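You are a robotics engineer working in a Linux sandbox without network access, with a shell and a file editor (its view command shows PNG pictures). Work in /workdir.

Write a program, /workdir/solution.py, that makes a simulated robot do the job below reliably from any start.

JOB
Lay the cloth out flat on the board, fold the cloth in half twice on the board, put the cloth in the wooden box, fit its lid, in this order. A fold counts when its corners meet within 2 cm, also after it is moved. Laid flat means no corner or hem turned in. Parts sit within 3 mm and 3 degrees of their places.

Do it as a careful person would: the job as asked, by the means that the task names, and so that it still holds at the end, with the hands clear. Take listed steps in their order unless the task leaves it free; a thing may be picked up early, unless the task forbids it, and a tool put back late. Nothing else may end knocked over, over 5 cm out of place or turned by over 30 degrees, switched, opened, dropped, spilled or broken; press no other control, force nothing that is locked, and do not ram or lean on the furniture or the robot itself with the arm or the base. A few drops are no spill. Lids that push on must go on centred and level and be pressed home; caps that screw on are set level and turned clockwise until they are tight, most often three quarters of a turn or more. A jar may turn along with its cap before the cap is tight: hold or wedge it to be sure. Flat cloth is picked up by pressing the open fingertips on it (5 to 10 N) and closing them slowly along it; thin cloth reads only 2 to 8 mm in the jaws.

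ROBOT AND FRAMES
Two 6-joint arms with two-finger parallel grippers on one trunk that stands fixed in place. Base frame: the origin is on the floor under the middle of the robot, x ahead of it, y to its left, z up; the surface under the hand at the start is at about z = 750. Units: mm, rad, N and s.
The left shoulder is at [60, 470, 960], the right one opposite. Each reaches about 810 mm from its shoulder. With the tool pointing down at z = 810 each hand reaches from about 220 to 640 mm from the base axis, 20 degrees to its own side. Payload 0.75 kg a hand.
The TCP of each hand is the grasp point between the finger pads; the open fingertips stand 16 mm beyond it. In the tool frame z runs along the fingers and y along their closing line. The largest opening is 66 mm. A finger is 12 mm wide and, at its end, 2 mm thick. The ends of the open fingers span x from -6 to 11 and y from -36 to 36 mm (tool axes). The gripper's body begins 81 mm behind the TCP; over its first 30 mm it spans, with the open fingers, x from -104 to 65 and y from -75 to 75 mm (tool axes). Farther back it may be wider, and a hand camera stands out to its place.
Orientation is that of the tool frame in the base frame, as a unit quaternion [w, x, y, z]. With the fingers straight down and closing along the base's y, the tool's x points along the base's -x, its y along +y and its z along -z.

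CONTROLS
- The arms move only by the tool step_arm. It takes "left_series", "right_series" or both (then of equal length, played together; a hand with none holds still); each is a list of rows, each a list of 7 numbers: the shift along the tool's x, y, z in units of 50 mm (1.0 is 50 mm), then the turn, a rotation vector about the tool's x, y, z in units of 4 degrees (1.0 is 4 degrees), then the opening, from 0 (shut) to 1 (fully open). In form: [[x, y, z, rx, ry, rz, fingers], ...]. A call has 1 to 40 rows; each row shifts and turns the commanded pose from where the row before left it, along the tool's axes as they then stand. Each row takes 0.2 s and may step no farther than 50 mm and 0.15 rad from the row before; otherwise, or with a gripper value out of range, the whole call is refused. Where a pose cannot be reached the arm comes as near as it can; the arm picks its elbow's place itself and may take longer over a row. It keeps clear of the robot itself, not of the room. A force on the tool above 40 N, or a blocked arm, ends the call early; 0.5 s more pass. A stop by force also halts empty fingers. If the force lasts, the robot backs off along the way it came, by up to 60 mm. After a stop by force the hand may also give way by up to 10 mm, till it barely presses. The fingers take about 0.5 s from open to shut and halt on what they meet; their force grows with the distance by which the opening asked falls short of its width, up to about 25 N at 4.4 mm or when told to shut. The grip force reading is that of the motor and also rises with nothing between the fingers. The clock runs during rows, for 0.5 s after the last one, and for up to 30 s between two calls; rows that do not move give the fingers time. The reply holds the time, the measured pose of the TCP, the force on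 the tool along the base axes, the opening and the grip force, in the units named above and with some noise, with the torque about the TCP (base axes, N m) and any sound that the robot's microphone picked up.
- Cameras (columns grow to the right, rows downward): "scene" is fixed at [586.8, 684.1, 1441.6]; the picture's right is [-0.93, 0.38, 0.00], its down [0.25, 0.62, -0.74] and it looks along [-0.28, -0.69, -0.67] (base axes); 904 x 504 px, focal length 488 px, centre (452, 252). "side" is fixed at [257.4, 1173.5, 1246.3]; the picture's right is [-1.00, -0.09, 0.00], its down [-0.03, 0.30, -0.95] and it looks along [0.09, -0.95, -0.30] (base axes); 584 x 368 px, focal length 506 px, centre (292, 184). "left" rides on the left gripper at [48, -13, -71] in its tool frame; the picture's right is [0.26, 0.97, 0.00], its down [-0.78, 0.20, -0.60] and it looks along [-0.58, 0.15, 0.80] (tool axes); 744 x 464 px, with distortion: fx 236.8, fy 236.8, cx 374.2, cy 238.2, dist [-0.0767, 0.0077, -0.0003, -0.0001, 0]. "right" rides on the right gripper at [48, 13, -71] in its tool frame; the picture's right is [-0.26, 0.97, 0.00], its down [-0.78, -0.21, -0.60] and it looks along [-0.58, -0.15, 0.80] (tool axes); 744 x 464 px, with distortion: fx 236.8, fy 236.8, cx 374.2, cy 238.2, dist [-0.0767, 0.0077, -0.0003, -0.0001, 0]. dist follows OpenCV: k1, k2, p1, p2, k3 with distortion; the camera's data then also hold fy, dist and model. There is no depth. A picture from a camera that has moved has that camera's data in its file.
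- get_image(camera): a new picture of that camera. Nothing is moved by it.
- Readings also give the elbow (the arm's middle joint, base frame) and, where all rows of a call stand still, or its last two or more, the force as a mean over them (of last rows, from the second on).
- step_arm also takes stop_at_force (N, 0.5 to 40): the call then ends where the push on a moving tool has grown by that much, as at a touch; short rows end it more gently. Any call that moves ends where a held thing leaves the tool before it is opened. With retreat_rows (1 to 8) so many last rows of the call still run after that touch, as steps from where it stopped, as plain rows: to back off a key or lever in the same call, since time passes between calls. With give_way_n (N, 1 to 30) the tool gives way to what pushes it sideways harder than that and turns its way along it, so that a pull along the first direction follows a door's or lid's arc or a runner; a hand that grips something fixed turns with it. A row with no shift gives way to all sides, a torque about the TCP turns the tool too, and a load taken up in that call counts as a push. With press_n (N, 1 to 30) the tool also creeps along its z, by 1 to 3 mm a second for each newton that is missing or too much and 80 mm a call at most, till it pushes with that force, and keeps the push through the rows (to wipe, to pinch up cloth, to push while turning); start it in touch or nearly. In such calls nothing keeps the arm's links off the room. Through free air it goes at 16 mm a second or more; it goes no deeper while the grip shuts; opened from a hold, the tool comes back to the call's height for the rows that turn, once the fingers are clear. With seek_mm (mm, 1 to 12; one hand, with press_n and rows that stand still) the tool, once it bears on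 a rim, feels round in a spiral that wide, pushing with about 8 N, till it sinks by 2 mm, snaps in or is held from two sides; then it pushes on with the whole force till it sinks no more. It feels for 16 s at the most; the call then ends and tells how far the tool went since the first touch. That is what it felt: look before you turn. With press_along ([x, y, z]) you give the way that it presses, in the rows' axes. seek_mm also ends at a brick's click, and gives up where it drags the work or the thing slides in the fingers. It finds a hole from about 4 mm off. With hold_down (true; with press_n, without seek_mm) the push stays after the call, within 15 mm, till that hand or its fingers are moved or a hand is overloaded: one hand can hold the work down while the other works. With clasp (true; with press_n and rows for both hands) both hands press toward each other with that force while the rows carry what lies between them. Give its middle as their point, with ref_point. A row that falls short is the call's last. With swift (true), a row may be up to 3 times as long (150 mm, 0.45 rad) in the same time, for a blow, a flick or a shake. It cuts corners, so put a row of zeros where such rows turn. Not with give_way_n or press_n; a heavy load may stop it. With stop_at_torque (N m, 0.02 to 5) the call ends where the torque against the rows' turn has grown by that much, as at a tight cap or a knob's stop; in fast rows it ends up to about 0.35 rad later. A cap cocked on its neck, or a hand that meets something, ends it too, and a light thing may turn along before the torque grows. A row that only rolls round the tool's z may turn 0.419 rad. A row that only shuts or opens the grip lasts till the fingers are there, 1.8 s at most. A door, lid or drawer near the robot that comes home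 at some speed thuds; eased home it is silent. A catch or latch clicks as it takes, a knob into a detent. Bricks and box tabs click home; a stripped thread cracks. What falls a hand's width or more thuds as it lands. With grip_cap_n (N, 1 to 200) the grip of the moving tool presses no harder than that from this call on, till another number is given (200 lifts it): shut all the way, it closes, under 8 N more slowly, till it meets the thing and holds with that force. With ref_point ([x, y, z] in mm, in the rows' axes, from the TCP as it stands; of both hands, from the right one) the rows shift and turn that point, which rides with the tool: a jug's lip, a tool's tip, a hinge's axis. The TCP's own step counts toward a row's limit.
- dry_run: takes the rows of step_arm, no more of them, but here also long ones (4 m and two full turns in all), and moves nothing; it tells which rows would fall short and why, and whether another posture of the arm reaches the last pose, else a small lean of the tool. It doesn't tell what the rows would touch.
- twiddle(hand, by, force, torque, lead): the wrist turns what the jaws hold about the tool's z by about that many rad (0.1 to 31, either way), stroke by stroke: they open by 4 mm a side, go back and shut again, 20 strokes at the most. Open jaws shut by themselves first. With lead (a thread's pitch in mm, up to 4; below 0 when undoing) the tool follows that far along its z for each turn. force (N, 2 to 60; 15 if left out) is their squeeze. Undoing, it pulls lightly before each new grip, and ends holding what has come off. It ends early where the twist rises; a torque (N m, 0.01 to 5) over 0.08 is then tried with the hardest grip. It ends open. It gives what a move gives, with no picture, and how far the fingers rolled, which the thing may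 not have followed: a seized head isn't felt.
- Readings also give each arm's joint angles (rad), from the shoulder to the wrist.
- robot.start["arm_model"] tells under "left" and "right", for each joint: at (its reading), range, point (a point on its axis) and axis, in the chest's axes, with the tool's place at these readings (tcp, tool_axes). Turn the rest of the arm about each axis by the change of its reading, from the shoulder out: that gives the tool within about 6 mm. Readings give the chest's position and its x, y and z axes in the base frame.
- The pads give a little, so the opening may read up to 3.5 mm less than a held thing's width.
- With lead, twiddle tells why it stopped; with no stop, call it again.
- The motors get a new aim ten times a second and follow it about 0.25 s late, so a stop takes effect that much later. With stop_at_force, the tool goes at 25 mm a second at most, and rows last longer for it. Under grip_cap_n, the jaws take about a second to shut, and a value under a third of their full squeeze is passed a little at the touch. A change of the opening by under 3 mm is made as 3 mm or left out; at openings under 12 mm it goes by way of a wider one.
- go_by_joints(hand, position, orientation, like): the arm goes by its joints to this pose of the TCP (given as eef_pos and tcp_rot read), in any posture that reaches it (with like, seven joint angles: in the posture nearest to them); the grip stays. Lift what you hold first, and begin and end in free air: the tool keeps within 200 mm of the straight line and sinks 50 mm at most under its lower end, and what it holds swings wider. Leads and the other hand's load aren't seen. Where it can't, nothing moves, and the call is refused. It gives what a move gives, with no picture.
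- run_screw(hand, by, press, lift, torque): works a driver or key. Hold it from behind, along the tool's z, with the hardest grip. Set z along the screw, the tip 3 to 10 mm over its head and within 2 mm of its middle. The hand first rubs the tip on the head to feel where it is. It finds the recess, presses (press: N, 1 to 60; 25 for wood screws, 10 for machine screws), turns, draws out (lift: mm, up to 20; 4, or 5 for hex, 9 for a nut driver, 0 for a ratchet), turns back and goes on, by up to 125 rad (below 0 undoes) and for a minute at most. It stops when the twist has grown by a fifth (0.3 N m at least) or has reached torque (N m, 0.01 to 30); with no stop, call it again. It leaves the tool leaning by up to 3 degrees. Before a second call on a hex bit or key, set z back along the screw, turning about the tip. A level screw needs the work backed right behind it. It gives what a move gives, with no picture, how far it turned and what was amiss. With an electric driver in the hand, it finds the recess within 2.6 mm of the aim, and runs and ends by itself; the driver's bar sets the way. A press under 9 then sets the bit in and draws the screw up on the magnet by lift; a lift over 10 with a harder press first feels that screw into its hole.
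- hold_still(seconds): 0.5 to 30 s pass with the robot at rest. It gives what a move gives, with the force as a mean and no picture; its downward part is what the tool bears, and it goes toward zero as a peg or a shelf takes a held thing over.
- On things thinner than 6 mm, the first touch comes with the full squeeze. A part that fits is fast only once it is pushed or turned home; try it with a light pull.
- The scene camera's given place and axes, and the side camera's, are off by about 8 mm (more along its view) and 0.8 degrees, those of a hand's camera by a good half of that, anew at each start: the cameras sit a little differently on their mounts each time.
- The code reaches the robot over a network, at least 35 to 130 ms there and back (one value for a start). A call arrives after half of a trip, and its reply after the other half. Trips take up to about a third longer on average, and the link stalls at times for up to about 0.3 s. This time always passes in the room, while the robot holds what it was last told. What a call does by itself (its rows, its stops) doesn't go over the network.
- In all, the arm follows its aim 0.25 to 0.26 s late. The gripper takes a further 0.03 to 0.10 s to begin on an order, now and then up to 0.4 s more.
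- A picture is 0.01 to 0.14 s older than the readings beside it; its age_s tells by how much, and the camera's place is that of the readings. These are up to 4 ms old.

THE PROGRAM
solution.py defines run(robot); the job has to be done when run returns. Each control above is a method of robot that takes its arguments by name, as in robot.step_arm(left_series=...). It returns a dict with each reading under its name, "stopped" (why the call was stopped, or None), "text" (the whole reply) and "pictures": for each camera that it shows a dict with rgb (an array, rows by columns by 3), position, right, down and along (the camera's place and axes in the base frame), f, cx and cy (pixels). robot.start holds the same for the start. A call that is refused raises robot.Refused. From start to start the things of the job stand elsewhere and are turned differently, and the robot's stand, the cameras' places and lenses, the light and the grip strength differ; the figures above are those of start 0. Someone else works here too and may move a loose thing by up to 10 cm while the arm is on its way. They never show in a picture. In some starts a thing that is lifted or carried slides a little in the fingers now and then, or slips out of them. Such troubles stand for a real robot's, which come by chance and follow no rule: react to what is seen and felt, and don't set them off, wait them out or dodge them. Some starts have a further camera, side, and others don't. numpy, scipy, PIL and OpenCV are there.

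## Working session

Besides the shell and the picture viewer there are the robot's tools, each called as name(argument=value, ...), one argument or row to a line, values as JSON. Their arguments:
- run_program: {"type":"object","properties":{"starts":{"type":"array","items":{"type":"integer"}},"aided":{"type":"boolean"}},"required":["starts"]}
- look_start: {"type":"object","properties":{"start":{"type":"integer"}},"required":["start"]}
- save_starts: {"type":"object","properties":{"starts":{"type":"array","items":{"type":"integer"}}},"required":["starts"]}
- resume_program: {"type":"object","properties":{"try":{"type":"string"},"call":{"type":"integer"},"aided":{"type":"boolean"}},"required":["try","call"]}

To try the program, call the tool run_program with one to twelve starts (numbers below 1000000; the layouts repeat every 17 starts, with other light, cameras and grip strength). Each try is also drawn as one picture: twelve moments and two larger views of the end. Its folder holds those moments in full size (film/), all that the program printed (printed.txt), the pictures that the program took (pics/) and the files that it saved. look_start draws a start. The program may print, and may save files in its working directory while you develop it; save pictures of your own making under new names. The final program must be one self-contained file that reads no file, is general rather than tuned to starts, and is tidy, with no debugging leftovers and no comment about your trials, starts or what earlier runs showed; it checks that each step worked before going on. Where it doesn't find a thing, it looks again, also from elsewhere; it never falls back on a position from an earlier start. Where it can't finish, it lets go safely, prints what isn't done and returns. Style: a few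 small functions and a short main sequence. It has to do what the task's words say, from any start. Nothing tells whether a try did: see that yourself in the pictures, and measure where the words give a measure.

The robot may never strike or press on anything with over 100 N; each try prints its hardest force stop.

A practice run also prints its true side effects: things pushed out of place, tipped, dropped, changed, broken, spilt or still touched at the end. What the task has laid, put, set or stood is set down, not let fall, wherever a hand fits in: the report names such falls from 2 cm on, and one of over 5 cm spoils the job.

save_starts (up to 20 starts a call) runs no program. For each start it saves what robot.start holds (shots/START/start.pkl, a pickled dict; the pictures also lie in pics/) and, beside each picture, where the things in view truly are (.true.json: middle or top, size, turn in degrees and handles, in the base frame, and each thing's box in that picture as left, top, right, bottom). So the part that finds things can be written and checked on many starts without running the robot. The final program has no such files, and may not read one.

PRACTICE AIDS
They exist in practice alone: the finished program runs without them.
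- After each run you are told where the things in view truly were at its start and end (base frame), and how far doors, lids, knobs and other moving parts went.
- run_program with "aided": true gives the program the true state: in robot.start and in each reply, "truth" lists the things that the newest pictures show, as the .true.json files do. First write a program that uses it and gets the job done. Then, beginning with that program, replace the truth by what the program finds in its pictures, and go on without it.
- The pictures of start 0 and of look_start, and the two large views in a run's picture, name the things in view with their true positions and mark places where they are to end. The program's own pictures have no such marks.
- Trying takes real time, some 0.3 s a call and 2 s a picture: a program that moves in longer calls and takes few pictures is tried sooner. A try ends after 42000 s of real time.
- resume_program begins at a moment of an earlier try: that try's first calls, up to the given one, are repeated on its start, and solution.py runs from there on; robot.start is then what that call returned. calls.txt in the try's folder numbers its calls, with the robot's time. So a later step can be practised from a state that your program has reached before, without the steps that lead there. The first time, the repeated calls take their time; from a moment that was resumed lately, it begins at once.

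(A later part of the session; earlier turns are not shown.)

```bash
cd /workdir && cat src/c_view.py src/d_rig.py src/e_sight.py
```

```text
# ---------------------------------------------------------------- pictures

def camera_axes(picture):
    axes = np.column_stack([picture[key] for key in ("right", "down", "along")])
    return Rotation.from_matrix(axes).as_matrix()


def developed(picture):
    return dict(picture, smooth=cv2.GaussianBlur(picture["rgb"].astype(np.float32), (0, 0), .7) + 4)


def warmth(colours):
    """Clearly positive on wood and on the board, clearly negative on the blue table."""
    return np.log(colours[..., 0] / colours[..., 2])


class View:
    """A picture with the place, axes and lens of its camera."""

    def __init__(self, picture, place, axes, lens_error=(0, 0, 0), fingers=-np.outer(UP, [1, 1, 1])):
        self.image, self.place, self.axes, self.fingers = picture["smooth"], place, axes, fingers
        self.focal = np.array([picture["f"], picture.get("fy", picture["f"])]) * (1 + lens_error[0])
        self.middle = np.array([picture["cx"], picture["cy"]]) - .5 + lens_error[1:]
        self.distortion = np.array(picture.get("dist", np.zeros(5)), float)

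    def pixels(self, points):
        seen = (points - self.place) @ self.axes
        x, y = np.moveaxis(seen[..., :2] / np.maximum(seen[..., 2:], 1.0), -1, 0)
        k1, k2, p1, p2, k3 = self.distortion
        r2 = np.minimum(x * x + y * y, 9)
        scale = 1 + r2 * (k1 + r2 * (k2 + r2 * k3)) + 2 * (p1 * y + p2 * x) * (r2 < 9)
        return np.stack([x * scale + p2 * r2, y * scale + p1 * r2], -1) * self.focal + self.middle

    def colours(self, pixels):
        """Colours at a 2-D array of pixels; black outside the picture."""
        pixels = np.clip(pixels, -9, 4000).astype(np.float32)
        return cv2.remap(self.image, pixels, None, cv2.INTER_LINEAR, borderValue=(4, 4, 4))

    def shows(self, points):
        """Whether points are in the picture, and before the open fingers or between them."""
        pixels = self.pixels(points)
        inside = (pixels > 2) & (pixels < np.array(self.image.shape[1::-1]) - 3)
        free = (points - self.place) @ self.fingers > 0
        return inside.all(-1) & (free[..., 0] | free[..., 1:].all(-1))


def slab_outline(square, size, height, eye):
    """Points on the outline of a square slab as seen from eye, and the outline's direction there."""
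    points, ways = [], []
    for out in (heading(square.yaw + k * QUARTER) for k in range(4)):
        middle, way = square.centre + out * size / 2, np.cross(UP, out)
        middle = middle - UP * height * ((eye - middle) @ out > 0)
        points += [middle + way * size * share for share in np.linspace(-.46, .46, 24)]
        ways += [way] * 24
    return np.array(points), np.array(ways)


def find_edges(view, points, ways, reach):
    """Where brown first gives way to blue across an expected outline: found, pixels, normals."""
    pixels = view.pixels(points)
    along = view.pixels(points + ways) - pixels
    normals = along[:, ::-1] * [-1, 1] / (length(along)[:, None] + 1e-9)
    offsets = np.arange(-reach - 3, reach + 3.1, .5)
    colours = view.colours(pixels[:, None] + offsets[:, None] * normals[:, None])
    warm, tint = warmth(colours), colours[..., 0] - colours[..., 2]
    crossing = (warm[:, :-12] > .3) & (warm[:, 12:] < -.17)
    crossing &= np.arange(crossing.shape[1]) < crossing.argmax(1)[:, None] + 12
    fall = (tint[:, 4:-8] - tint[:, 8:-4]) * crossing
    first = fall.argmax(1)
    profile = np.take_along_axis(tint, first[:, None] + np.arange(13), 1)
    brown = np.clip((profile - profile[:, -1:]) / (profile[:, :1] - profile[:, -1:] + 1e-6), 0, 1)
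    shift = offsets[first] + (brown.sum(1) - .5) / 2
    return fall.max(1) > 3, pixels + shift[:, None] * normals, normals


def fit_outlines(model, size, reaches, extra=lambda: ()):
    """Fit the size unknowns of model, which gives (view, points, ways) for each picture.

    The unknowns are in units of their expected spread. Gives them and the edge points that agree.
    """
    def misses(x):
        return np.concatenate([((view.pixels(points) - pixels) * normals).sum(1)[found]
                               for (view, points, _), (found, pixels, normals) in zip(model(x), edges)])

    def cost(x):
        miss = misses(x) * 8 / reach
        return np.r_[np.sign(miss) * np.sqrt(np.log1p(miss ** 2)), extra(), x]

    x = np.zeros(size)
    for reach in reaches:
        edges = [find_edges(*outline, reach) for outline in model(x)]
        x = least_squares(cost, x, max_nfev=12).x
    return x, int((abs(misses(x)) < 1.5).sum())


def ground(centre, yaw, half, pitch):
    """A level grid of points; its first index runs along yaw and its second to the left of that."""
    line = np.arange(-half, half + 1, pitch, dtype=float)
    return centre + line[:, None, None] * heading(yaw) + line[:, None] * heading(yaw + QUARTER)


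def find_square(view, around, half, size, allowed=lambda points: True):
    """The square of this size that is most brown within and most blue around, and its score."""
    best, inner = (-np.inf, None), int(size / 5) | 1
    for yaw in np.arange(0, 90, 3) * DEG:
        points = ground(around, yaw, half, 5)
        colours = view.colours(view.pixels(points))
        brown = (warmth(colours) > .3) & (colours[..., 0] > 1.12 * colours[..., 1]) & allowed(points)
        blue = (warmth(colours) < -.17).astype(float)
        rim = [ndimage.uniform_filter(blue, n) * n * n for n in (inner + 6, inner)]
        score = ndimage.uniform_filter(brown - blue, inner) + .5 * (rim[0] - rim[1]) / (12 * inner + 36)
        if score.max() > best[0]:
            best = score.max(), Square(points.reshape(-1, 3)[score.argmax()], yaw)
    return best


def fingertip_pixels(views, expected):
    """The inner end of each open finger: the peak of what stays colourless in all these pictures."""
    colour = np.mean([np.ptp(view.image, axis=2) for view in views], 0)
    parts = ndimage.label(colour < .45 * np.median(colour[:150]))[0]
    across = (expected[1] - expected[0]) / length(expected[1] - expected[0])
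    found = []
    for (column, row), inward in zip(expected.astype(int) - 45, (across, -across)):
        window = parts[row:row + 90, column:column + 90]
        finger = np.argwhere(window == np.bincount(window.ravel(), minlength=2)[1:].argmax() + 1)[:, ::-1]
        if not len(finger):
            return None
        found.append(finger[(finger @ (across[::-1] * [1, -1] + .7 * inward)).argmax()] + (column, row))
    return np.array(found)


# ---------------------------------------------------------------- moving

class Rig:
    """The robot: moves both arms together and takes pictures."""

    def __init__(self, robot):
        self.robot = robot
        self.arms = self.left, self.right = [Arm(name, robot.start) for name in ("left", "right")]
        self.scene_error, self.board = np.zeros(6), None

    def picture(self, camera):
        return developed(self.robot.get_image(camera=camera)["pictures"][camera])

    def scene(self, picture=None):
        picture = picture or self.picture("scene")
        return View(picture, picture["position"] + self.scene_error[:3],
                    turn(self.scene_error[3:]) @ camera_axes(picture))

    def look(self, arm):
        return arm.view(self.picture(arm.name))

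    def read(self, reading):
        for arm in (self.left, self.right):
            arm.read(reading)
        return reading["stopped"] or ("a hand fell short" if "out of reach" in reading["text"] else None)

    def anchor(self, arm):
        """Rows count from the commanded pose: make that the pose at which the hand stands."""
        arm.aim = arm.joints + arm.lag(arm.joints, 0)
        tip, rot = arm.forward(arm.aim)
        like = np.insert(arm.aim * np.where([1, 0, 0, 1, 0, 1], -arm.side, 1), 2, 0)
        try:
            self.read(self.robot.go_by_joints(
                hand=arm.name, position=(tip - rot[:, 2] * FINGER).tolist(), like=like.tolist(),
                orientation=np.roll(Rotation.from_matrix(rot).as_quat(), 1).tolist()))
        except self.robot.Refused as refusal:
            print("going on from the pose as read:", refusal)

    def move(self, paths, speed=220.0, tries=3, **options):
        """Take each hand along its steps, all in time with each other."""
        loaded = [arm for arm in paths if arm.holding and all(not step.opening for step in paths[arm])]
        for arm, steps in paths.items():
            if any(step.tip is not None and np.isnan(arm.solve(*step[:2])).any() for step in steps):
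                raise Trouble(f"the way is out of the {arm.name} hand's reach")
            if arm.aim is None:
                self.anchor(arm)
        rows = {arm: [] for arm in paths}
        for steps in zip_longest(*paths.values(), fillvalue=Step()):
            count = max(arm.rows_needed(step, speed) for arm, step in zip(paths, steps))
            for arm, step in zip(paths, steps):
                rows[arm] += arm.rows_to(step, count)
        for first in range(0, len(rows[arm]), 40):
            series = {arm.name + "_series": rows[arm][first:first + 40] for arm in paths}
            stopped = self.read(self.robot.step_arm(**series, **options))
            if stopped:
                break
        if stopped or "press_n" in options:
            for arm in paths:
                arm.aim, arm.goal = None, Step(*arm.pose())
        if not all(arm.holding for arm in loaded):
            raise Trouble("a hand lost its hold")
        if stopped:
            # The stop for a lost load also comes when only a loose layer of cloth leaves the fingers.
            if tries == 1 or not ("left the tool" in stopped or "fell short" in stopped):
                raise Trouble(stopped)
            passed = np.argmin([length(step.tip - arm.goal.tip) for step in paths[arm] if step.tip is not None] or 0)
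            self.move({arm: steps[passed:] for arm, steps in paths.items()}, speed, tries - 1)

    def carry(self, *targets, speed=200.0, **options):
        """Take the hands through these targets as if a bar joined them."""
        arms = list(targets[0])
        paths = {arm: [] for arm in arms}
        for start, end in zip([{arm: arm.goal for arm in arms}, *targets], targets):
            tips = np.array([[target[arm].tip for arm in arms] for target in (start, end)])
            middles = tips.mean(1)
            spokes = tips - middles[:, None]
            swing = wrap(bearing(spokes[1, 0]) - bearing(spokes[0, 0]))
            turns = {arm: turn_between(start[arm].rot, end[arm].rot) for arm in arms}
            count = max(*length(tips[1] - tips[0]) / 60, *length(list(turns.values())) / .35)
            for share in np.linspace(0, 1, int(count) + 2)[1:]:
                for arm, first, last in zip(arms, *spokes):
                    spoke = turn(UP * swing * share) @ mix(first, turn(-UP * swing) @ last, share)
                    rot = start[arm].rot @ turn(turns[arm] * share)
                    paths[arm].append(arm.step_to(mix(*middles, share) + spoke, rot))
        self.move(paths, speed, **options)

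    def press(self, holds, force, openings, slides=None, **options):
        """Press down while the fingers go through these openings. Till they are shut, each row slides the hand."""
        series = {arm.name + "_series": [
            [*(slides[arm] @ hold.rot / 50 if slides and opening else (0, 0, 0)), 0, 0, 0,
             min(opening, hold.opening or 1)] for opening in openings] for arm, hold in holds.items()}
        along = -np.mean([arm.pose()[1][2] for arm in holds], 0)
        stopped = self.read(self.robot.step_arm(**series, press_n=force, press_along=along.tolist(), **options))
        for arm, rows in zip(holds, series.values()):
            arm.aim, arm.goal, arm.opening = None, Step(*arm.pose()), rows[-1][6]
        return stopped

    def rise(self, arm):
        """A step straight up, clear of what stands on the table."""
        return arm.step_to(arm.goal.tip + UP * max(self.board.centre[2] + 120 - arm.goal.tip[2], 0), arm.goal.rot)

    def park(self, arms):
        """Take these hands out of the way, each to its own side."""
        if arms:
            self.move({arm: [self.rise(arm), arm.step_to(arm.shoulder + [300, 60 * arm.side, 70], pointing(0))]
                       for arm in arms})

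    def grip(self, arms, opening):
        self.move({arm: [Step(opening=opening)] for arm in arms})


def calibrate(rig):
    """Find the board, and fit the errors of the arms and cameras to its edges seen from many sides."""
    scene = rig.picture("scene")
    score, rough = find_square(rig.scene(scene), np.array([400.0, -150.0, 746.0]), 850, BOARD)
    if score < .7:
        raise Trouble("the board is not in view")
    rough = Square(rough.centre, wrap(rough.yaw + 20 * DEG, QUARTER) - 20 * DEG)
    rig.arms = [arm for arm in rig.arms if length(rough.centre - arm.shoulder) < 900]
    shots = []
    for ahead, out, up, yaw, lean in ((-60, 230, 260, 30, -10), (-90, 190, 150, -10, -5), (0, 330, 230, 85, 5),
                                      (90, 270, 190, 130, 5), (40, 200, 290, 80, -5)):
        rig.move({arm: [arm.step_to(place_on(rough, ahead, out * arm.side, up),
                                    pointing(rough.yaw - yaw * DEG * arm.side, lean * DEG), 1.0), Step(), Step()]
                  for arm in rig.arms})
        shots += [(arm, rig.picture(arm.name), arm.joints) for arm in rig.arms]

    def finger_ends(arm):
        picture, joints = next(shot[1:] for shot in shots if shot[0] is arm)
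        tip, rot = arm.pose(joints)
        return arm.view(picture, joints).pixels(tip + np.array([[8, -33.4, 0], [8, 33.4, 0]]) @ rot.T)

    def finger_misses():
        return 2 * np.ravel([finger_ends(arm) - seen for arm, seen in ends.items() if seen is not None])

    def model(x):
        rig.board = Square(rough.centre + x[:3] * 25, rough.yaw + x[3] * 3 * DEG)
        rig.scene_error = x[4:10] * np.repeat([10, .8 * DEG], 3)
        for arm, error in zip(rig.arms, x[10:].reshape(len(rig.arms), -1)):
            arm.error = error * Arm.SPREAD
        views = [rig.scene(scene)] + [arm.view(picture, joints) for arm, picture, joints in shots]
        return [(view, *slab_outline(rig.board, BOARD, BOARD_HEIGHT, view.place)) for view in views]

    ends = {arm: fingertip_pixels([arm.view(*shot[1:]) for shot in shots if shot[0] is arm], finger_ends(arm))
            for arm in rig.arms}
    x, agreeing = fit_outlines(model, 10 + len(Arm.SPREAD) * len(rig.arms), (45, 25, 10, 4), finger_misses)
    model(x)
    if agreeing < 25 * len(shots):
        raise Trouble("the cameras do not agree on the board")


# ---------------------------------------------------------------- seeing the cloth

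def largest_part(mask):
    parts = ndimage.label(mask)[0]
    return parts == np.bincount(parts.ravel(), minlength=2)[1:].argmax() + 1


class Cloth:
    """The cloth as seen from above: a level grid with its footprint."""

    PITCH = 2.0

    def __init__(self, views, around, board, half=300):
        self.points = ground(np.r_[around[:2], board.centre[2] + 2], 0, half, self.PITCH)
        shown = np.array([view.shows(self.points) for view in views])
        colours = np.array([view.colours(view.pixels(self.points)) for view in views])
        pale = np.array([self.pale(view, seen, board) for view, seen in zip(views, colours)])
        allowed = (self.points[..., 0] > 150) | (abs(self.points[..., 1]) > 680)
        allowed &= (abs((self.points - board.centre) @ turn(UP * board.yaw)) < (280, 590, 9)).all(-1)
        largest = largest_part(ndimage.binary_opening((pale | ~shown).all(0) & pale.any(0) & allowed, np.ones((3, 3))))
        self.mask = ndimage.binary_fill_holes(ndimage.binary_closing(largest, np.ones((3, 3))))
        self.whole = ndimage.binary_erosion(shown.any(0), iterations=3)[self.mask].all()
        self.cells = self.points[self.mask]
        self.share = len(self.cells) * (self.PITCH / CLOTH) ** 2
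        self.roomy = (self.points - board.centre) @ heading(board.yaw + QUARTER) > 10 - BOARD / 2
        self.raised = pale.any(0) & ~pale.all(0) & shown.all(0)

    @staticmethod
    def pale(view, colours, board):
        """Which colours are neither blue like the table nor as dark or as yellow as the board."""
        brown = view.colours(view.pixels(ground(*board, BOARD / 2 - 6, 6)))
        brown = brown[(warmth(brown) > .33) & (brown[..., 0] > np.maximum(1.17 * brown[..., 1], 70))]
        _, board_green, board_blue = np.median(brown, 0) if len(brown) > 200 else (130, 100, 75)
        green, blue = colours[..., 1], colours[..., 2]
        warm = warmth(colours) > -.12
        bright = blue > np.maximum(1.25 * board_blue, .58 * ndimage.maximum_filter(blue * warm, 7))
        return ndimage.binary_closing(warm & bright & (green / blue < .96 * board_green / board_blue))

    def at(self, layer, points):
        cells = (np.asarray(points) - self.points[0, 0])[..., :2] / self.PITCH
        return ndimage.map_coordinates(layer.astype(float), np.moveaxis(cells, -1, 0), order=1)

    def corner(self, first, second):
        """Where the edges meet that face these two ways."""
        if self.share < .01:
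            raise Trouble("the cloth is not where it was")
        inner = self.cells[(self.cells @ (first + second)).argmax()] - 32 * (first + second)
        steps, band = np.arange(.5, 60)[:, None, None], np.arange(-20, 21, 4)[:, None]
        return inner + sum(way * np.median(self.at(self.mask, inner + steps * way + band * other).sum(0))
                           for way, other in permutations((first, second)))

    def frame(self):
        """The rectangle around the cloth: its middle, its yaw, and its depth and width."""
        middle, sizes, angle = cv2.minAreaRect(self.cells[:, :2].astype(np.float32))
        quarters = -round(angle / 90)
        return np.r_[middle, self.cells[0, 2]], angle * DEG + quarters * QUARTER, np.roll(sizes, quarters)

    def axes(self):
        """The ways ahead and to the left along the sides of the cloth."""
        return turn(UP * self.frame()[1]).T[:2]

    def outer_corners(self):
        """The corners of the cloth as a rectangle: far left, near left, near right and far right."""
        way, across = self.axes()
        return np.array([self.corner(way * out, across * side) for out, side in ((1, 1), (-1, 1), (-1, -1), (1, -1))])

    def sides(self):
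        """The lengths of its far, left, near and right sides."""
        corners = self.outer_corners()
        return length(corners - np.roll(corners, 1, 0))

    def bluntness(self):
        """How far the cloth stays back from each of its outer corners."""
        return length(self.cells - self.outer_corners()[:, None]).min(1)

    def tips(self):
        """The tips of the outline, likeliest first. The cloth's own corners are sharp, low and far out."""
        def around(layer, radius):
            disc = length(ground(np.zeros(3), 0, radius, self.PITCH)) < radius
            return cv2.filter2D(layer.astype(float), -1, disc / disc.sum())

        blunt = np.where(self.mask, around(self.mask, 30), 1)
        odds = 6.7 - 26 * blunt - 6 * around(self.raised, 36) + length(self.points - self.cells.mean(0)) / 65
        peaks = (odds == ndimage.maximum_filter(odds, 25)) & (blunt < .45) & self.roomy
        tips = [Corner(place, bearing(self.cells[length(self.cells - place) < 45].mean(0) - place), chance, broad)
                for place, chance, broad in zip(self.points[peaks], expit(odds[peaks]), blunt[peaks] > P['broad'])]
        return sorted(tips, key=lambda tip: -tip.merit)

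    def square_corners(self):
        """The places where the outline is most like a right angle, the best first."""
        line = np.arange(-21, 70, self.PITCH)
        wedge, found = np.float32(np.minimum.outer(line, line) > 0), []
        for yaw in np.arange(0, 360, 4) * DEG:
            points = ground(self.cells.mean(0), yaw, 300, self.PITCH)
            misfit = cv2.matchTemplate(np.float32(self.at(self.mask, points)), wedge, cv2.TM_SQDIFF) / wedge.size
            found += [Corner(points[i + 10:i + 12, j + 10:j + 12].mean((0, 1)), yaw + QUARTER / 2, 1 - misfit[i, j])
                      for i, j in np.argwhere((misfit == ndimage.minimum_filter(misfit, 31)) & (misfit < .07))]
        found.sort(key=lambda corner: -corner.merit)
        return [corner for k, corner in enumerate(found)
                if all(length(corner.place - better.place) > 50 for better in found[:k])]


def lookout(arm, centre, scale=1.0):
    """A pose from which this hand's camera sees the surroundings of centre, clear of the fingers."""
    for back, off in product(range(190, 600, 50), (90, 75, 60, 45)):
        yaw, lean = -arm.side * off * DEG, np.arctan2(back + 160, 440) - 22 * DEG
        tip = centre + (UP * 370 - heading(yaw) * back) * scale
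        rot = pointing(yaw, lean) @ turn(UP * arm.side * 10 * DEG)
        if arm.reaches(tip, rot):
            return Step(tip, rot, 1.0)
    raise Trouble(f"the {arm.name} hand cannot look at {np.round(centre)}")


def survey(rig, centre):
    """Lift the hands and take a picture of centre with each of them."""
    if any(arm.holding for arm in rig.arms):
        let_go(rig)
    rig.move({arm: [rig.rise(arm), lookout(arm, centre), Step()] for arm in rig.arms})
    return [rig.look(arm) for arm in rig.arms]


def find_cloth(rig, expected):
    """Look for the cloth where it is expected, then all along the table."""
    for centre in (expected, *(place_on(rig.board, 0, left) for left in (0, 360, -250))):
        for _ in range(2):
            cloth = Cloth(survey(rig, centre), centre, rig.board)
            if cloth.share < .07:
                break
            if cloth.whole:
                return cloth
            centre = cloth.cells.mean(0)
        else:
            return cloth
    raise Trouble("the cloth is not in view")
```

```bash
cd /workdir && cat src/f_cloth.py
```

```text
# ---------------------------------------------------------------- spreading the cloth

def work_place(rig, ahead=32, aside=28):
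    """A place at most so far from the middle of the board, drawn toward where both hands reach best."""
    toward = (np.array([420.0, 0, 0]) - rig.board.centre) @ turn(UP * rig.board.yaw)
    return place_on(rig.board, np.clip(toward[0], -ahead, ahead), np.clip(toward[1], -aside, aside))


def open_place(rig):
    """A place for the open cloth where the hands have room on both sides of it."""
    return np.array([400.0, max(rig.board.centre[1] + 65, 0), rig.board.centre[2]])


def apart(holds):
    """Whether two hands at these poses keep off each other."""
    (first, first_rot, _), (second, second_rot, _) = holds.values()
    way = heading(bearing(second - first))
    body = np.vstack([Arm.BODY, [(side * 45, 0, -HAND) for side in (1, -1)]])
    return (body @ first_rot.T @ way).max() - (body @ second_rot.T @ way).min() + 20 < length(second - first)


def within_reach(hold):
    if not hold:
        raise Trouble("a hand does not reach the place that it needs")
    return hold


def slope(board, hold):
    """The tilt that a hold needs where only one of its fingers comes down on the board."""
    span = hold.opening * 66
    first, second = off_centre(board, hold.tip + np.outer((-.5, .5), hold.rot[:, 1] * span)) > BOARD / 2
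    return (int(second) - int(first)) * BOARD_HEIGHT / span


def pinch(rig, holds, force=7, slides=None):
    """Press the open fingertips down and close them slowly on the cloth. Gives where they were pressed."""
    holds = {arm: within_reach(hold) for arm, hold in holds.items()}
    rig.park([arm for arm in rig.arms if arm not in holds and not arm.holding])
    rig.move({arm: [arm.step_to(hold.tip + UP * 110, *hold[1:])] for arm, hold in holds.items()}, tries=1)
    pressed = {}
    for tilt in (0, 1.5 * DEG, -1.5 * DEG):
        rig.move({arm: [Step(hold.tip + UP * up, hold.rot @ turn(X * (tilt or slope(rig.board, hold)))) for up in (50, 20, 7)]
                  for arm, hold in holds.items()}, 130)
        rig.press(holds, force, [1.0] * 8)
        pressed.update({arm: Step(arm.goal.tip, hold.rot) for arm, hold in holds.items()})
        widest = max(hold.opening for hold in holds.values())
        stopped = rig.press(holds, force, [*np.arange(widest - .06, .17, -.06), 0.0, 0.0], slides, grip_cap_n=22)
        for squeeze in (23, 24):
            if stopped or min(arm.squeeze for arm in holds) < 12:
                stopped = rig.press(holds, min(force, 8), [0.0] * 3, grip_cap_n=squeeze)
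        holds = {arm: Step(*hold[:2], min(hold.opening + .12, 1)) for arm, hold in holds.items()
                 if not arm.holding or arm.width > 24}
        if not holds:
            return pressed
        rig.move({arm: [arm.step_to(arm.goal.tip + UP * 30, hold.rot, min(arm.width / 50, 1)), Step(opening=hold.opening)]
                  for arm, hold in holds.items()})
    raise Trouble("the fingers did not catch the cloth")


def unpinch(rig, holds, slides=None):
    """Open the fingers while they press down, which draws the pinched ridge flat."""
    rig.press(holds, 3, [0.0] * 6 + [*np.linspace(.2, .6, 7)], slides)


def let_go(rig):
    """Lower what hangs in the hands to the board, and open them."""
    loaded = {arm: arm.goal for arm in rig.arms if arm.holding}
    if any(step.tip[2] > rig.board.centre[2] + 65 for step in loaded.values()):
        middle = np.mean([step.tip for step in loaded.values()], 0)
        ends = {arm: Step(work_place(rig) + np.clip(step.tip - middle, -140, 140) * (X + Y), step.rot)
                for arm, step in loaded.items()}
        with suppress(Trouble):
            rig.park([arm for arm in rig.arms if arm not in loaded])
            rig.carry({arm: rig.rise(arm) for arm in loaded}, shifted(ends, UP * 150), shifted(ends, UP * 20))
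    rig.grip(rig.arms, 1.0)


def press_on(rig, places, opening=1.0):
    """Press the fingertips of each hand on the cloth at its place."""
    holds = {arm: within_reach(arm.level_step(place, -arm.side * QUARTER, opening, 30, 30))
             for arm, place in places.items()}
    rig.move({arm: [rig.rise(arm), *(arm.step_to(hold.tip + UP * up, *hold[1:]) for up in (80, 25, 10))]
              for arm, hold in holds.items()})
    rig.press(holds, 5, [opening] * 8)


def drag(rig, shifts):
    """Slide the hands that press on the cloth."""
    goals = {arm: arm.goal.tip + shift for arm, shift in shifts.items()}
    for _ in range(4):
        rests = {arm: (goal - arm.goal.tip) * (X + Y) for arm, goal in goals.items()}
        if any(rests[arm] @ shift > 2.5 * length(shift) for arm, shift in shifts.items()):
            rows = int(max(map(length, rests.values())) / 10) + 3
            rig.press({arm: Step(*arm.goal[:2], arm.opening) for arm in shifts}, 5, [1.0] * rows,
                      {arm: rest / rows for arm, rest in rests.items()})


def slide_cloth(rig, cloth, goal):
    """Press on the leading part of the open cloth with both hands, and drag it to goal, square to the board."""
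    start = Square(*cloth.frame()[:2])
    ahead = np.clip(4 * within(start, goal)[0], -60, 55)
    lefts = {rig.left: np.clip(BOARD / 2 - 22 - within(rig.board, start.centre)[1], 10, 105), rig.right: -115}
    end = Square(np.maximum(goal, (0, -42 - lefts[rig.left], 0)), rig.board.yaw)
    SAY('DO slide', (goal - start.centre).round(), round((start.yaw - rig.board.yaw) / DEG))
    press_on(rig, {arm: place_on(start, ahead, left) for arm, left in lefts.items()})
    drag(rig, {arm: place_on(end, ahead, left + 3 * arm.side) - place_on(start, ahead, left)
               for arm, left in lefts.items()})


def turn_cloth(rig, cloth, goal):
    """Press on the cloth with both hands, and slide it to goal with a quarter turn to the left."""
    def ends(share, up):
        lead = min(share * 2.5, 1)
        frame = Square(mix(start.centre, goal, lead), mix(start.yaw, rig.board.yaw + QUARTER, share))
        return {arm: Step(place_on(frame, arm.side * ahead, arm.side * (108 + 10 * lead) - inward, up),
                          pointing(frame.yaw + facing, lean * DEG))
                for arm, facing, lean in zip(rig.arms, (-QUARTER, 0), (5, 20))}

    start, ahead = Square(*cloth.frame()[:2]), max(cloth.frame()[2][0] / 2 - 80, 0)
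    inward = np.clip(within(rig.board, start.centre)[1] - 75, 0, 25)
    SAY('DO turn', (goal - start.centre).round(), round((start.yaw - rig.board.yaw) / DEG))
    rig.move({arm: [arm.step_to(*step[:2], 1.0)] for arm, step in ends(0, 110).items()})
    rig.carry(ends(0, 16), speed=130)
    rig.press(ends(0, 0), 6, [1.0] * 10)
    rig.carry(*(ends(share, 2) for share in (.2, .4, .6, .8, 1)), speed=60, press_n=6)


def lay_down(rig, ends, way, drop):
    """Trail the hanging cloth onto the board along way, till the hands are at ends."""
    path = [shifted(ends, (UP * up - way * back) * drop) for back, up in (
        (1.2, 1.1), (1.18, 1.0), (.97, .88), (.54, .54), (.28, .18), (.17, .04), (0, 0))]
    rig.carry(path[0])
    rig.carry(*path[1:], speed=160)


def tip_hold(arm, tip):
    """A pose with the fingers astride a narrow tip, or on a broad one to take its top layer alone; or None."""
    depth, opening = (38, .64) if tip.broad else (P['depth'], 1.0)
    place = tip.place + heading(tip.inward) * depth
    outward = bearing(place - arm.shoulder)
    facing = outward + wrap(tip.inward - outward, np.pi)
    return arm.level_step(place, facing, opening, 20) or arm.level_step(place, facing, min(opening, .8), 90)


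def corner_hold(arm, corner, way):
    """A pose with both fingers on a corner, closing along the hem that runs most nearly this way; or None."""
    other, hem = sorted((heading(corner.inward + sign * QUARTER / 2) for sign in (1, -1)), key=way.dot)
    tip = corner.place + hem * 32 + other * 17
    outward = bearing(tip - arm.shoulder) / 2
    return arm.level_step(tip, outward + wrap(bearing(other) - outward, np.pi), .68, 20)


def turned_hold(arm, hold, tip, angle):
    """A level pose at tip, turned from hold by this angle as far as the wrist allows."""
    yaw = bearing(hold.rot[:, 1]) - QUARTER
    outward = bearing(tip - arm.shoulder)
    yaw = outward + np.clip(wrap(yaw - outward) + wrap(angle), -2.2, 2.2)
    return arm.level_step(tip, yaw, None, 30) or Step(tip, pointing(yaw))


def fetch(rig, place):
    """Bring the cloth from a place on the right back to the board. Gives where it then lies."""
    holds = {rig.right: rig.right.level_step(place, bearing(place - rig.right.shoulder), .7, 40)}
    pinch(rig, holds, 8)
    rig.carry(shifted(holds, UP * 350))
    let_go(rig)
    return work_place(rig)


def is_near(places, tip):
    return length((places - tip.place)[:, :2]).min() < 65


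def shake_out(rig, cloth, used):
    """Hang the cloth from the left hand by a tip not just used, and lay it down lengthwise. Gives where it lies."""
    tips = sorted(cloth.tips(), key=lambda tip: is_near(used, tip) - 2 * tip.merit)
    hold = next(filter(None, (tip_hold(rig.left, tip._replace(broad=False)) for tip in tips)), None)
    if not hold:
        return fetch(rig, cloth.cells[length(cloth.cells - work_place(rig)).argsort()[len(cloth.cells) // 10]])
    end = Step(np.array([370.0, -90.0, rig.board.centre[2] + 10]), pointing(-60 * DEG))
    pinch(rig, {rig.left: hold})
    rig.carry({rig.left: Step(hold.tip + UP * 330, hold.rot)})
    lay_down(rig, {rig.left: end}, -Y, 410)
    SAY('DO shake')
    rig.grip([rig.left], 1.0)
    return end.tip + Y * 190


def best_pair(rig, cloth, used):
    """The tips that are likeliest to be the ends of one hem, one for each hand and not both just used."""
    def rating(pair):
        span = length(pair[0].place - pair[1].place)
        again = all(is_near(used, tip) for tip in pair)
        beyond = np.cross(pair[0].place - pair[1].place, cloth.cells - pair[1].place)[:, 2] > 0
        diagonal = cloth.share > .58 and abs(beyond.mean() - .5) < .17
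        handy = np.interp(span, (140, 250, 330, 350), (0, 1, 1, .3))
        handy *= abs(pair[0].place - pair[1].place)[1] / span + 3
        return pair[0].merit * pair[1].merit * handy / (1 + 9 * again + 9 * diagonal)

    for pair in sorted(filter(rating, combinations(cloth.tips(), 2)), key=rating, reverse=True)[:8]:
        for left, right in sorted(permutations(pair), key=lambda order: order[1].place[1]):
            holds = {rig.left: tip_hold(rig.left, left), rig.right: tip_hold(rig.right, right)}
            if left.place[1] > right.place[1] - 80 and all(holds.values()) and apart(holds):
                return {rig.left: left, rig.right: right}
    return None


def draw_taut(rig, holds, span):
    """Draw the hands apart, high over the table, till the cloth holds them back. Gives its length between them."""
    for span in np.arange(min(span - 12, 260), 440, 18):
        rig.carry({arm: Step(open_place(rig) + Y * arm.side * span / 2 + UP * 330, hold.rot)
                   for arm, hold in holds.items()})
        reached = length(rig.left.pose()[0] - rig.right.pose()[0])
        if reached < span - 12:
            break
    return reached - 13


def stretch_out(rig, cloth, pair):
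    """Hang the cloth by two tips, draw it taut and lay it down. Gives where it then lies."""
    def ends(span):
        middle = open_place(rig) + way * 137 + Y * max(span / 2 - 190, 0) + UP * 8
        return {arm: turned_hold(arm, hold, middle + Y * arm.side * span / 2,
                                 bearing(-way - Y * arm.side) - pair[arm].inward) for arm, hold in holds.items()}

    holds = {arm: tip_hold(arm, tip) for arm, tip in pair.items()}
    left, right = (hold.tip for hold in holds.values())
    way = X * np.sign(np.cross(left - right, cloth.cells.mean(0) - right)[2])
    pinch(rig, holds)
    rig.carry(shifted(holds, UP * 200))
    span = draw_taut(rig, ends(CLOTH - 25), length(left - right))
    lay_down(rig, ends(span), way, np.interp(span, (300, 400), (285, 215)))
    SAY('DO stretch', int(span), [arm.width for arm in holds], int(way[0]))
    rig.grip(holds, 1.0)
    return open_place(rig)


def hem_holds(rig, corners):
    """Holds on two of these corners that end one hem, and the length that it lacks; or None."""
    def rating(pair):
        return -sum(corner.merit + .02 * abs(np.cos(corner.inward)) for corner in pair)

    for left, right in sorted(permutations(corners, 2), key=rating):
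        hem = left.place - right.place
        way, angles = hem / length(hem), wrap(np.array([right.inward, left.inward + np.pi]) - bearing(hem))
        if 265 < length(hem) < 335 and way[1] > .5 and angles.prod() < 0 and abs(abs(angles) - .8).max() < .45:
            holds = {rig.left: corner_hold(rig.left, left, -way), rig.right: corner_hold(rig.right, right, way)}
            if all(holds.values()) and apart(holds):
                return holds, CLOTH - length(hem)
    return None


def take_hem(rig, holds, lack, middle):
    """Pinch and lift both ends of a hem. Gives the poses that will hold it stretched across middle."""
    left, right = (hold.tip for hold in holds.values())
    along, across = bearing(left - right), rig.board.yaw + QUARTER
    pinch(rig, holds, slides={arm: -2 * arm.side * heading(along) for arm in holds})
    span = length(rig.left.goal.tip - rig.right.goal.tip) + lack - 6
    SAY('DO hem', [(a.width, rig.robot.nearest(a.goal.tip)[:2]) for a in holds], round(lack), round(span))
    rig.carry(shifted(holds, UP * 200 + (work_place(rig) - mix(left, right, .5)) / 2))
    return {arm: turned_hold(arm, hold, middle + heading(across) * arm.side * span / 2, across - along)
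            for arm, hold in holds.items()}


def release_hem(rig, ends):
    """Set the hands down inward, so that the corners trail outward, and draw the hem flat."""
    outward = {arm: arm.side * heading(rig.board.yaw + QUARTER) for arm in ends}
    rig.move({arm: [Step(end.tip - outward[arm] * inward + UP * up, end.rot) for inward, up in ((-2, 12), (17, 7))]
              for arm, end in ends.items()}, 40)
    unpinch(rig, ends, {arm: outward[arm] * 6.8 for arm in ends})


def lay_flat(rig, cloth, holds, lack):
    """Hang the cloth by both ends of a hem and trail it onto the board. Gives where it then lies."""
    left, right = (hold.tip for hold in holds.values())
    way = heading(rig.board.yaw) * np.sign(np.cross(left - right, cloth.cells.mean(0) - right)[2])
    ends = take_hem(rig, holds, lack, work_place(rig) - X * 6 + way * 138)
    lay_down(rig, shifted(ends, UP * 20), way, 275)
    release_hem(rig, ends)
    return work_place(rig)


class Hem:
    """A side hem, pinched up in its middle by the other hand, so that the hand on its side can reach under it."""

    def __init__(self, rig, cloth, arm):
        self.rig, self.arm, self.holder = rig, arm, rig.arms[arm is rig.left]
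        self.way, self.out = cloth.axes() * [[1], [arm.side]]
        for self.nearer in range(0, 60, 10):
            middle = cloth.frame()[0] - self.way * self.nearer
            self.place = middle + self.out * cloth.at(cloth.mask, middle + np.arange(220)[:, None] * self.out).sum()
            self.hold = self.holder.level_step(self.place - self.out * 19, bearing(self.out), .66, 10 + self.nearer // 40 * 10, 6)
            if self.hold:
                break
        pinch(rig, {self.holder: self.hold})

    def held(self, along, up):
        return self.holder.step_to(self.place - self.out * 22 + self.way * along + UP * up,
                                   pointing(bearing(self.out), 40 * DEG))

    def jaws(self, along, inside, up, roll, opening, slant=0):
        """The pose with the lower fingertip there. The hand is rolled and slanted ahead by so many degrees."""
        rot = sideways(self.arm, bearing(self.way) + slant * DEG * self.arm.side, 54, roll)
        lower = self.place - self.out * inside + self.way * along + UP * up
        return self.arm.step_to(*over_finger(lower, rot, opening))

    def run_along(self, end, depth, path):
        """Lift the hem, gather its far (end 1) or near (end -1) half between the fingers, and let it slide there."""
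        rig, arm, holder, jaws, gap = self.rig, self.arm, self.holder, self.jaws, .045
        rig.move({holder: [self.held(0, 60)]})
        rig.move({arm: [jaws(10 * end, -40, up, 40 * end, .8) for up in (100, 25)]})
        rig.move({arm: [jaws(10 * end, -25, 10, 40 * end, .8), Step(), jaws(10 * end, depth - 8, 8, 40 * end, .8)]}, 80)
        rig.move({holder: [self.held(0, 48), self.held(0, 36)],
                  arm: [jaws(30 * end, depth - 4, 13, 25 * end, .55, 4 * end),
                        jaws(50 * end, depth, 17, 10 * end, .2, 9 * end)]}, 40)
        rig.move({arm: [Step(opening=gap), Step(), Step()]}, grip_cap_n=200)
        rig.robot.both(('bit', arm.width, arm.squeeze, rig.robot.in_hand(arm)), [arm])
        if arm.squeeze < 8:
            rig.move({holder: [self.held(-end * back, 27) for back, _, _, _ in path],
                      arm: [jaws(end * along, inside, 16, 0, gap, end * slant) for _, along, inside, slant in path]}, 60)

    def lowered(self, along=0):
        return Step(self.hold.tip + UP * 10 + self.way * along, self.hold.rot)

    def withdraw(self):
        clear = self.arm.step_to(self.arm.goal.tip + self.out * 86 + UP * 70, self.arm.goal.rot)
        self.rig.move({self.arm: [Step(opening=.5), Step(), clear]}, grip_cap_n=200)


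def sideways(arm, yaw, lean, roll=0):
    """A hand pointing across yaw from its own side, one finger above the other, and rolled forward; in degrees."""
    return pointing(yaw - arm.side * QUARTER, lean * DEG) @ turn(-UP * arm.side * (90 + roll) * DEG)


def over_finger(lower, rot, opening):
    """The step that brings the lower fingertip to this place."""
    return Step(lower + rot[:, 1] * np.sign(rot[2, 1]) * opening * 33, rot, opening)


def comb_hem(rig, cloth, arm, ends):
    """Draw these ends of a side hem through the nearly shut fingers, which opens corners that are turned in."""
    hem = Hem(rig, cloth, arm)
    SAY('DO comb', arm.name[0], ends, hem.holder.width)
    for end in ends:
        hem.run_along(end, 44, ((5, 80, 46, 14), (20, 120, 46, 20), (35, 155, 46, 25)))
        hem.withdraw()
    rig.move({hem.holder: [hem.lowered()]}, 100)
    unpinch(rig, {hem.holder: hem.hold})


def stretch_hem(rig, cloth, side):
    """Press on both ends of the far, left, near or right hem (side 0 to 3), and draw its pleats out."""
    corners = cloth.outer_corners()
    first, second = corners[[(0, 3), (0, 1), (1, 2), (2, 3)][side], :]
    way, lack = heading(bearing(first - second)), CLOTH + 6 - length(first - second)
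    inward = np.cross(UP, way) * np.sign(np.cross(UP, way) @ (corners.mean(0) - first))
    SAY('DO pull', side, round(lack))
    press_on(rig, {arm: corner + inward * 24 - way * arm.side * 42 for arm, corner in zip(rig.arms, (first, second))}, .1)
    drag(rig, {arm: way * arm.side * lack / 2 for arm in rig.arms})


def lies_flat(cloth, slack=0):
    """Whether the cloth is a full square with four sharp corners."""
    SAY('flat?', round(cloth.share, 2), *([cloth.sides().round(), cloth.bluntness().round()] if cloth.share > .7 else []))
    return (cloth.share > .95 - slack / CLOTH and cloth.sides().min() > CLOTH - 15 - slack
            and cloth.bluntness().max() < 9 + slack)


def attempt(rig, action, cloth, *arguments):
    """Try an action on the cloth. Gives the cloth as it then lies."""
    with recovering(rig):
        action(rig, cloth, *arguments)
    cloth = find_cloth(rig, cloth.cells.mean(0))
    rig.robot.t and lies_flat(cloth)
    return cloth


def bring(rig, cloth, goal, slack):
    """Slide the cloth till it lies square to the board, within slack of goal. Gives it as it then lies."""
    for _ in range(3):
        middle, yaw, _ = cloth.frame()
        if length(goal - middle) > slack or abs(yaw - rig.board.yaw) > slack / 2 * DEG:
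            cloth = attempt(rig, slide_cloth, cloth, goal)
    return cloth


def smooth(rig, cloth):
    """Stretch the hems that are short. Gives the cloth as it then lies."""
    for side in cloth.sides().argsort():
        if cloth.sides()[side] < CLOTH - 11:
            cloth = attempt(rig, stretch_hem, cloth, side)
    return cloth


def tidy(rig, cloth, again):
    """Stretch the hems, and comb those that stay short or blunt. Gives the cloth as it then lies."""
    if not again and cloth.sides().min() > CLOTH - 45 and cloth.bluntness().max() < 9:
        return smooth(rig, cloth)
    if cloth.sides() @ (-1, 1, -1, 1) > (-10 if again > 1 else 20):
        cloth = smooth(rig, attempt(rig, turn_cloth, bring(rig, cloth, work_place(rig), 50), work_place(rig)))
    for arm, corners, side in ((rig.right, [3, 2], 3), (rig.left, [0, 1], 1)):
        faulty = (cloth.bluntness()[corners] > 9) | (cloth.sides()[side] < CLOTH - 15)
        if faulty.any() and cloth.share > .65:
            goal = open_place(rig)
            goal[1] = goal[1] if arm is rig.right else np.clip(cloth.frame()[0][1], work_place(rig)[1], -10)
            cloth = attempt(rig, comb_hem, bring(rig, cloth, goal, 22), arm, np.array([1, -1])[faulty])
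            cloth = attempt(rig, stretch_hem, cloth, side)
    return smooth(rig, cloth) if cloth.sides().min() > CLOTH - 45 else cloth


def spread(rig):
    """Shake, stretch and comb the cloth till it lies flat on the board."""
    place, used, shares, slack = place_on(rig.board, 0, 300), np.zeros((1, 3)), [], 0
    for _ in range(P['rounds']):
        with recovering(rig):
            cloth = find_cloth(rig, place)
            place, shares = cloth.cells.mean(0), [*shares, cloth.share]
            enough = NEARLY_OPEN - .11 * (sum(share > .6 for share in shares) > 2)
            for again in range(5):
                if rig.robot.t > P['until']: raise SystemError
                if cloth.share > enough and not lies_flat(cloth, slack):
                    cloth = tidy(rig, cloth, again)
                if lies_flat(cloth, slack):
                    cloth = smooth(rig, bring(rig, cloth, work_place(rig, 25, 25), 16))
                    if lies_flat(cloth, slack) and off_centre(rig.board, cloth.cells).max() < BOARD / 2 - 3:
                        return cloth
            stuck = len(shares) > 4 and max(shares[-3:]) < min(max(shares[:-3]) + .05, enough)
            hem, pair = hem_holds(rig, cloth.square_corners()), best_pair(rig, cloth, used)
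            if lies_flat(cloth, 8):
                print("one corner stays a little blunt")
                slack = 8
            elif stuck or np.ptp(cloth.cells, axis=0).max() < 240 or not (hem or pair):
                place, shares = shake_out(rig, cloth, used), []
            else:
                place = lay_flat(rig, cloth, *hem) if hem else stretch_out(rig, cloth, pair)
        used = np.array([arm.goal.tip for arm in rig.arms])
    raise Trouble("the cloth does not come to lie flat")


@contextmanager
def recovering(rig):
    """Report trouble, let go safely and carry on."""
    try:
        yield
    except (Trouble, rig.robot.Refused) as trouble:
        SAY('TROUBLE', [arm.width for arm in rig.arms])
        print(trouble)
        with suppress(Trouble, rig.robot.Refused):
            let_go(rig)
```

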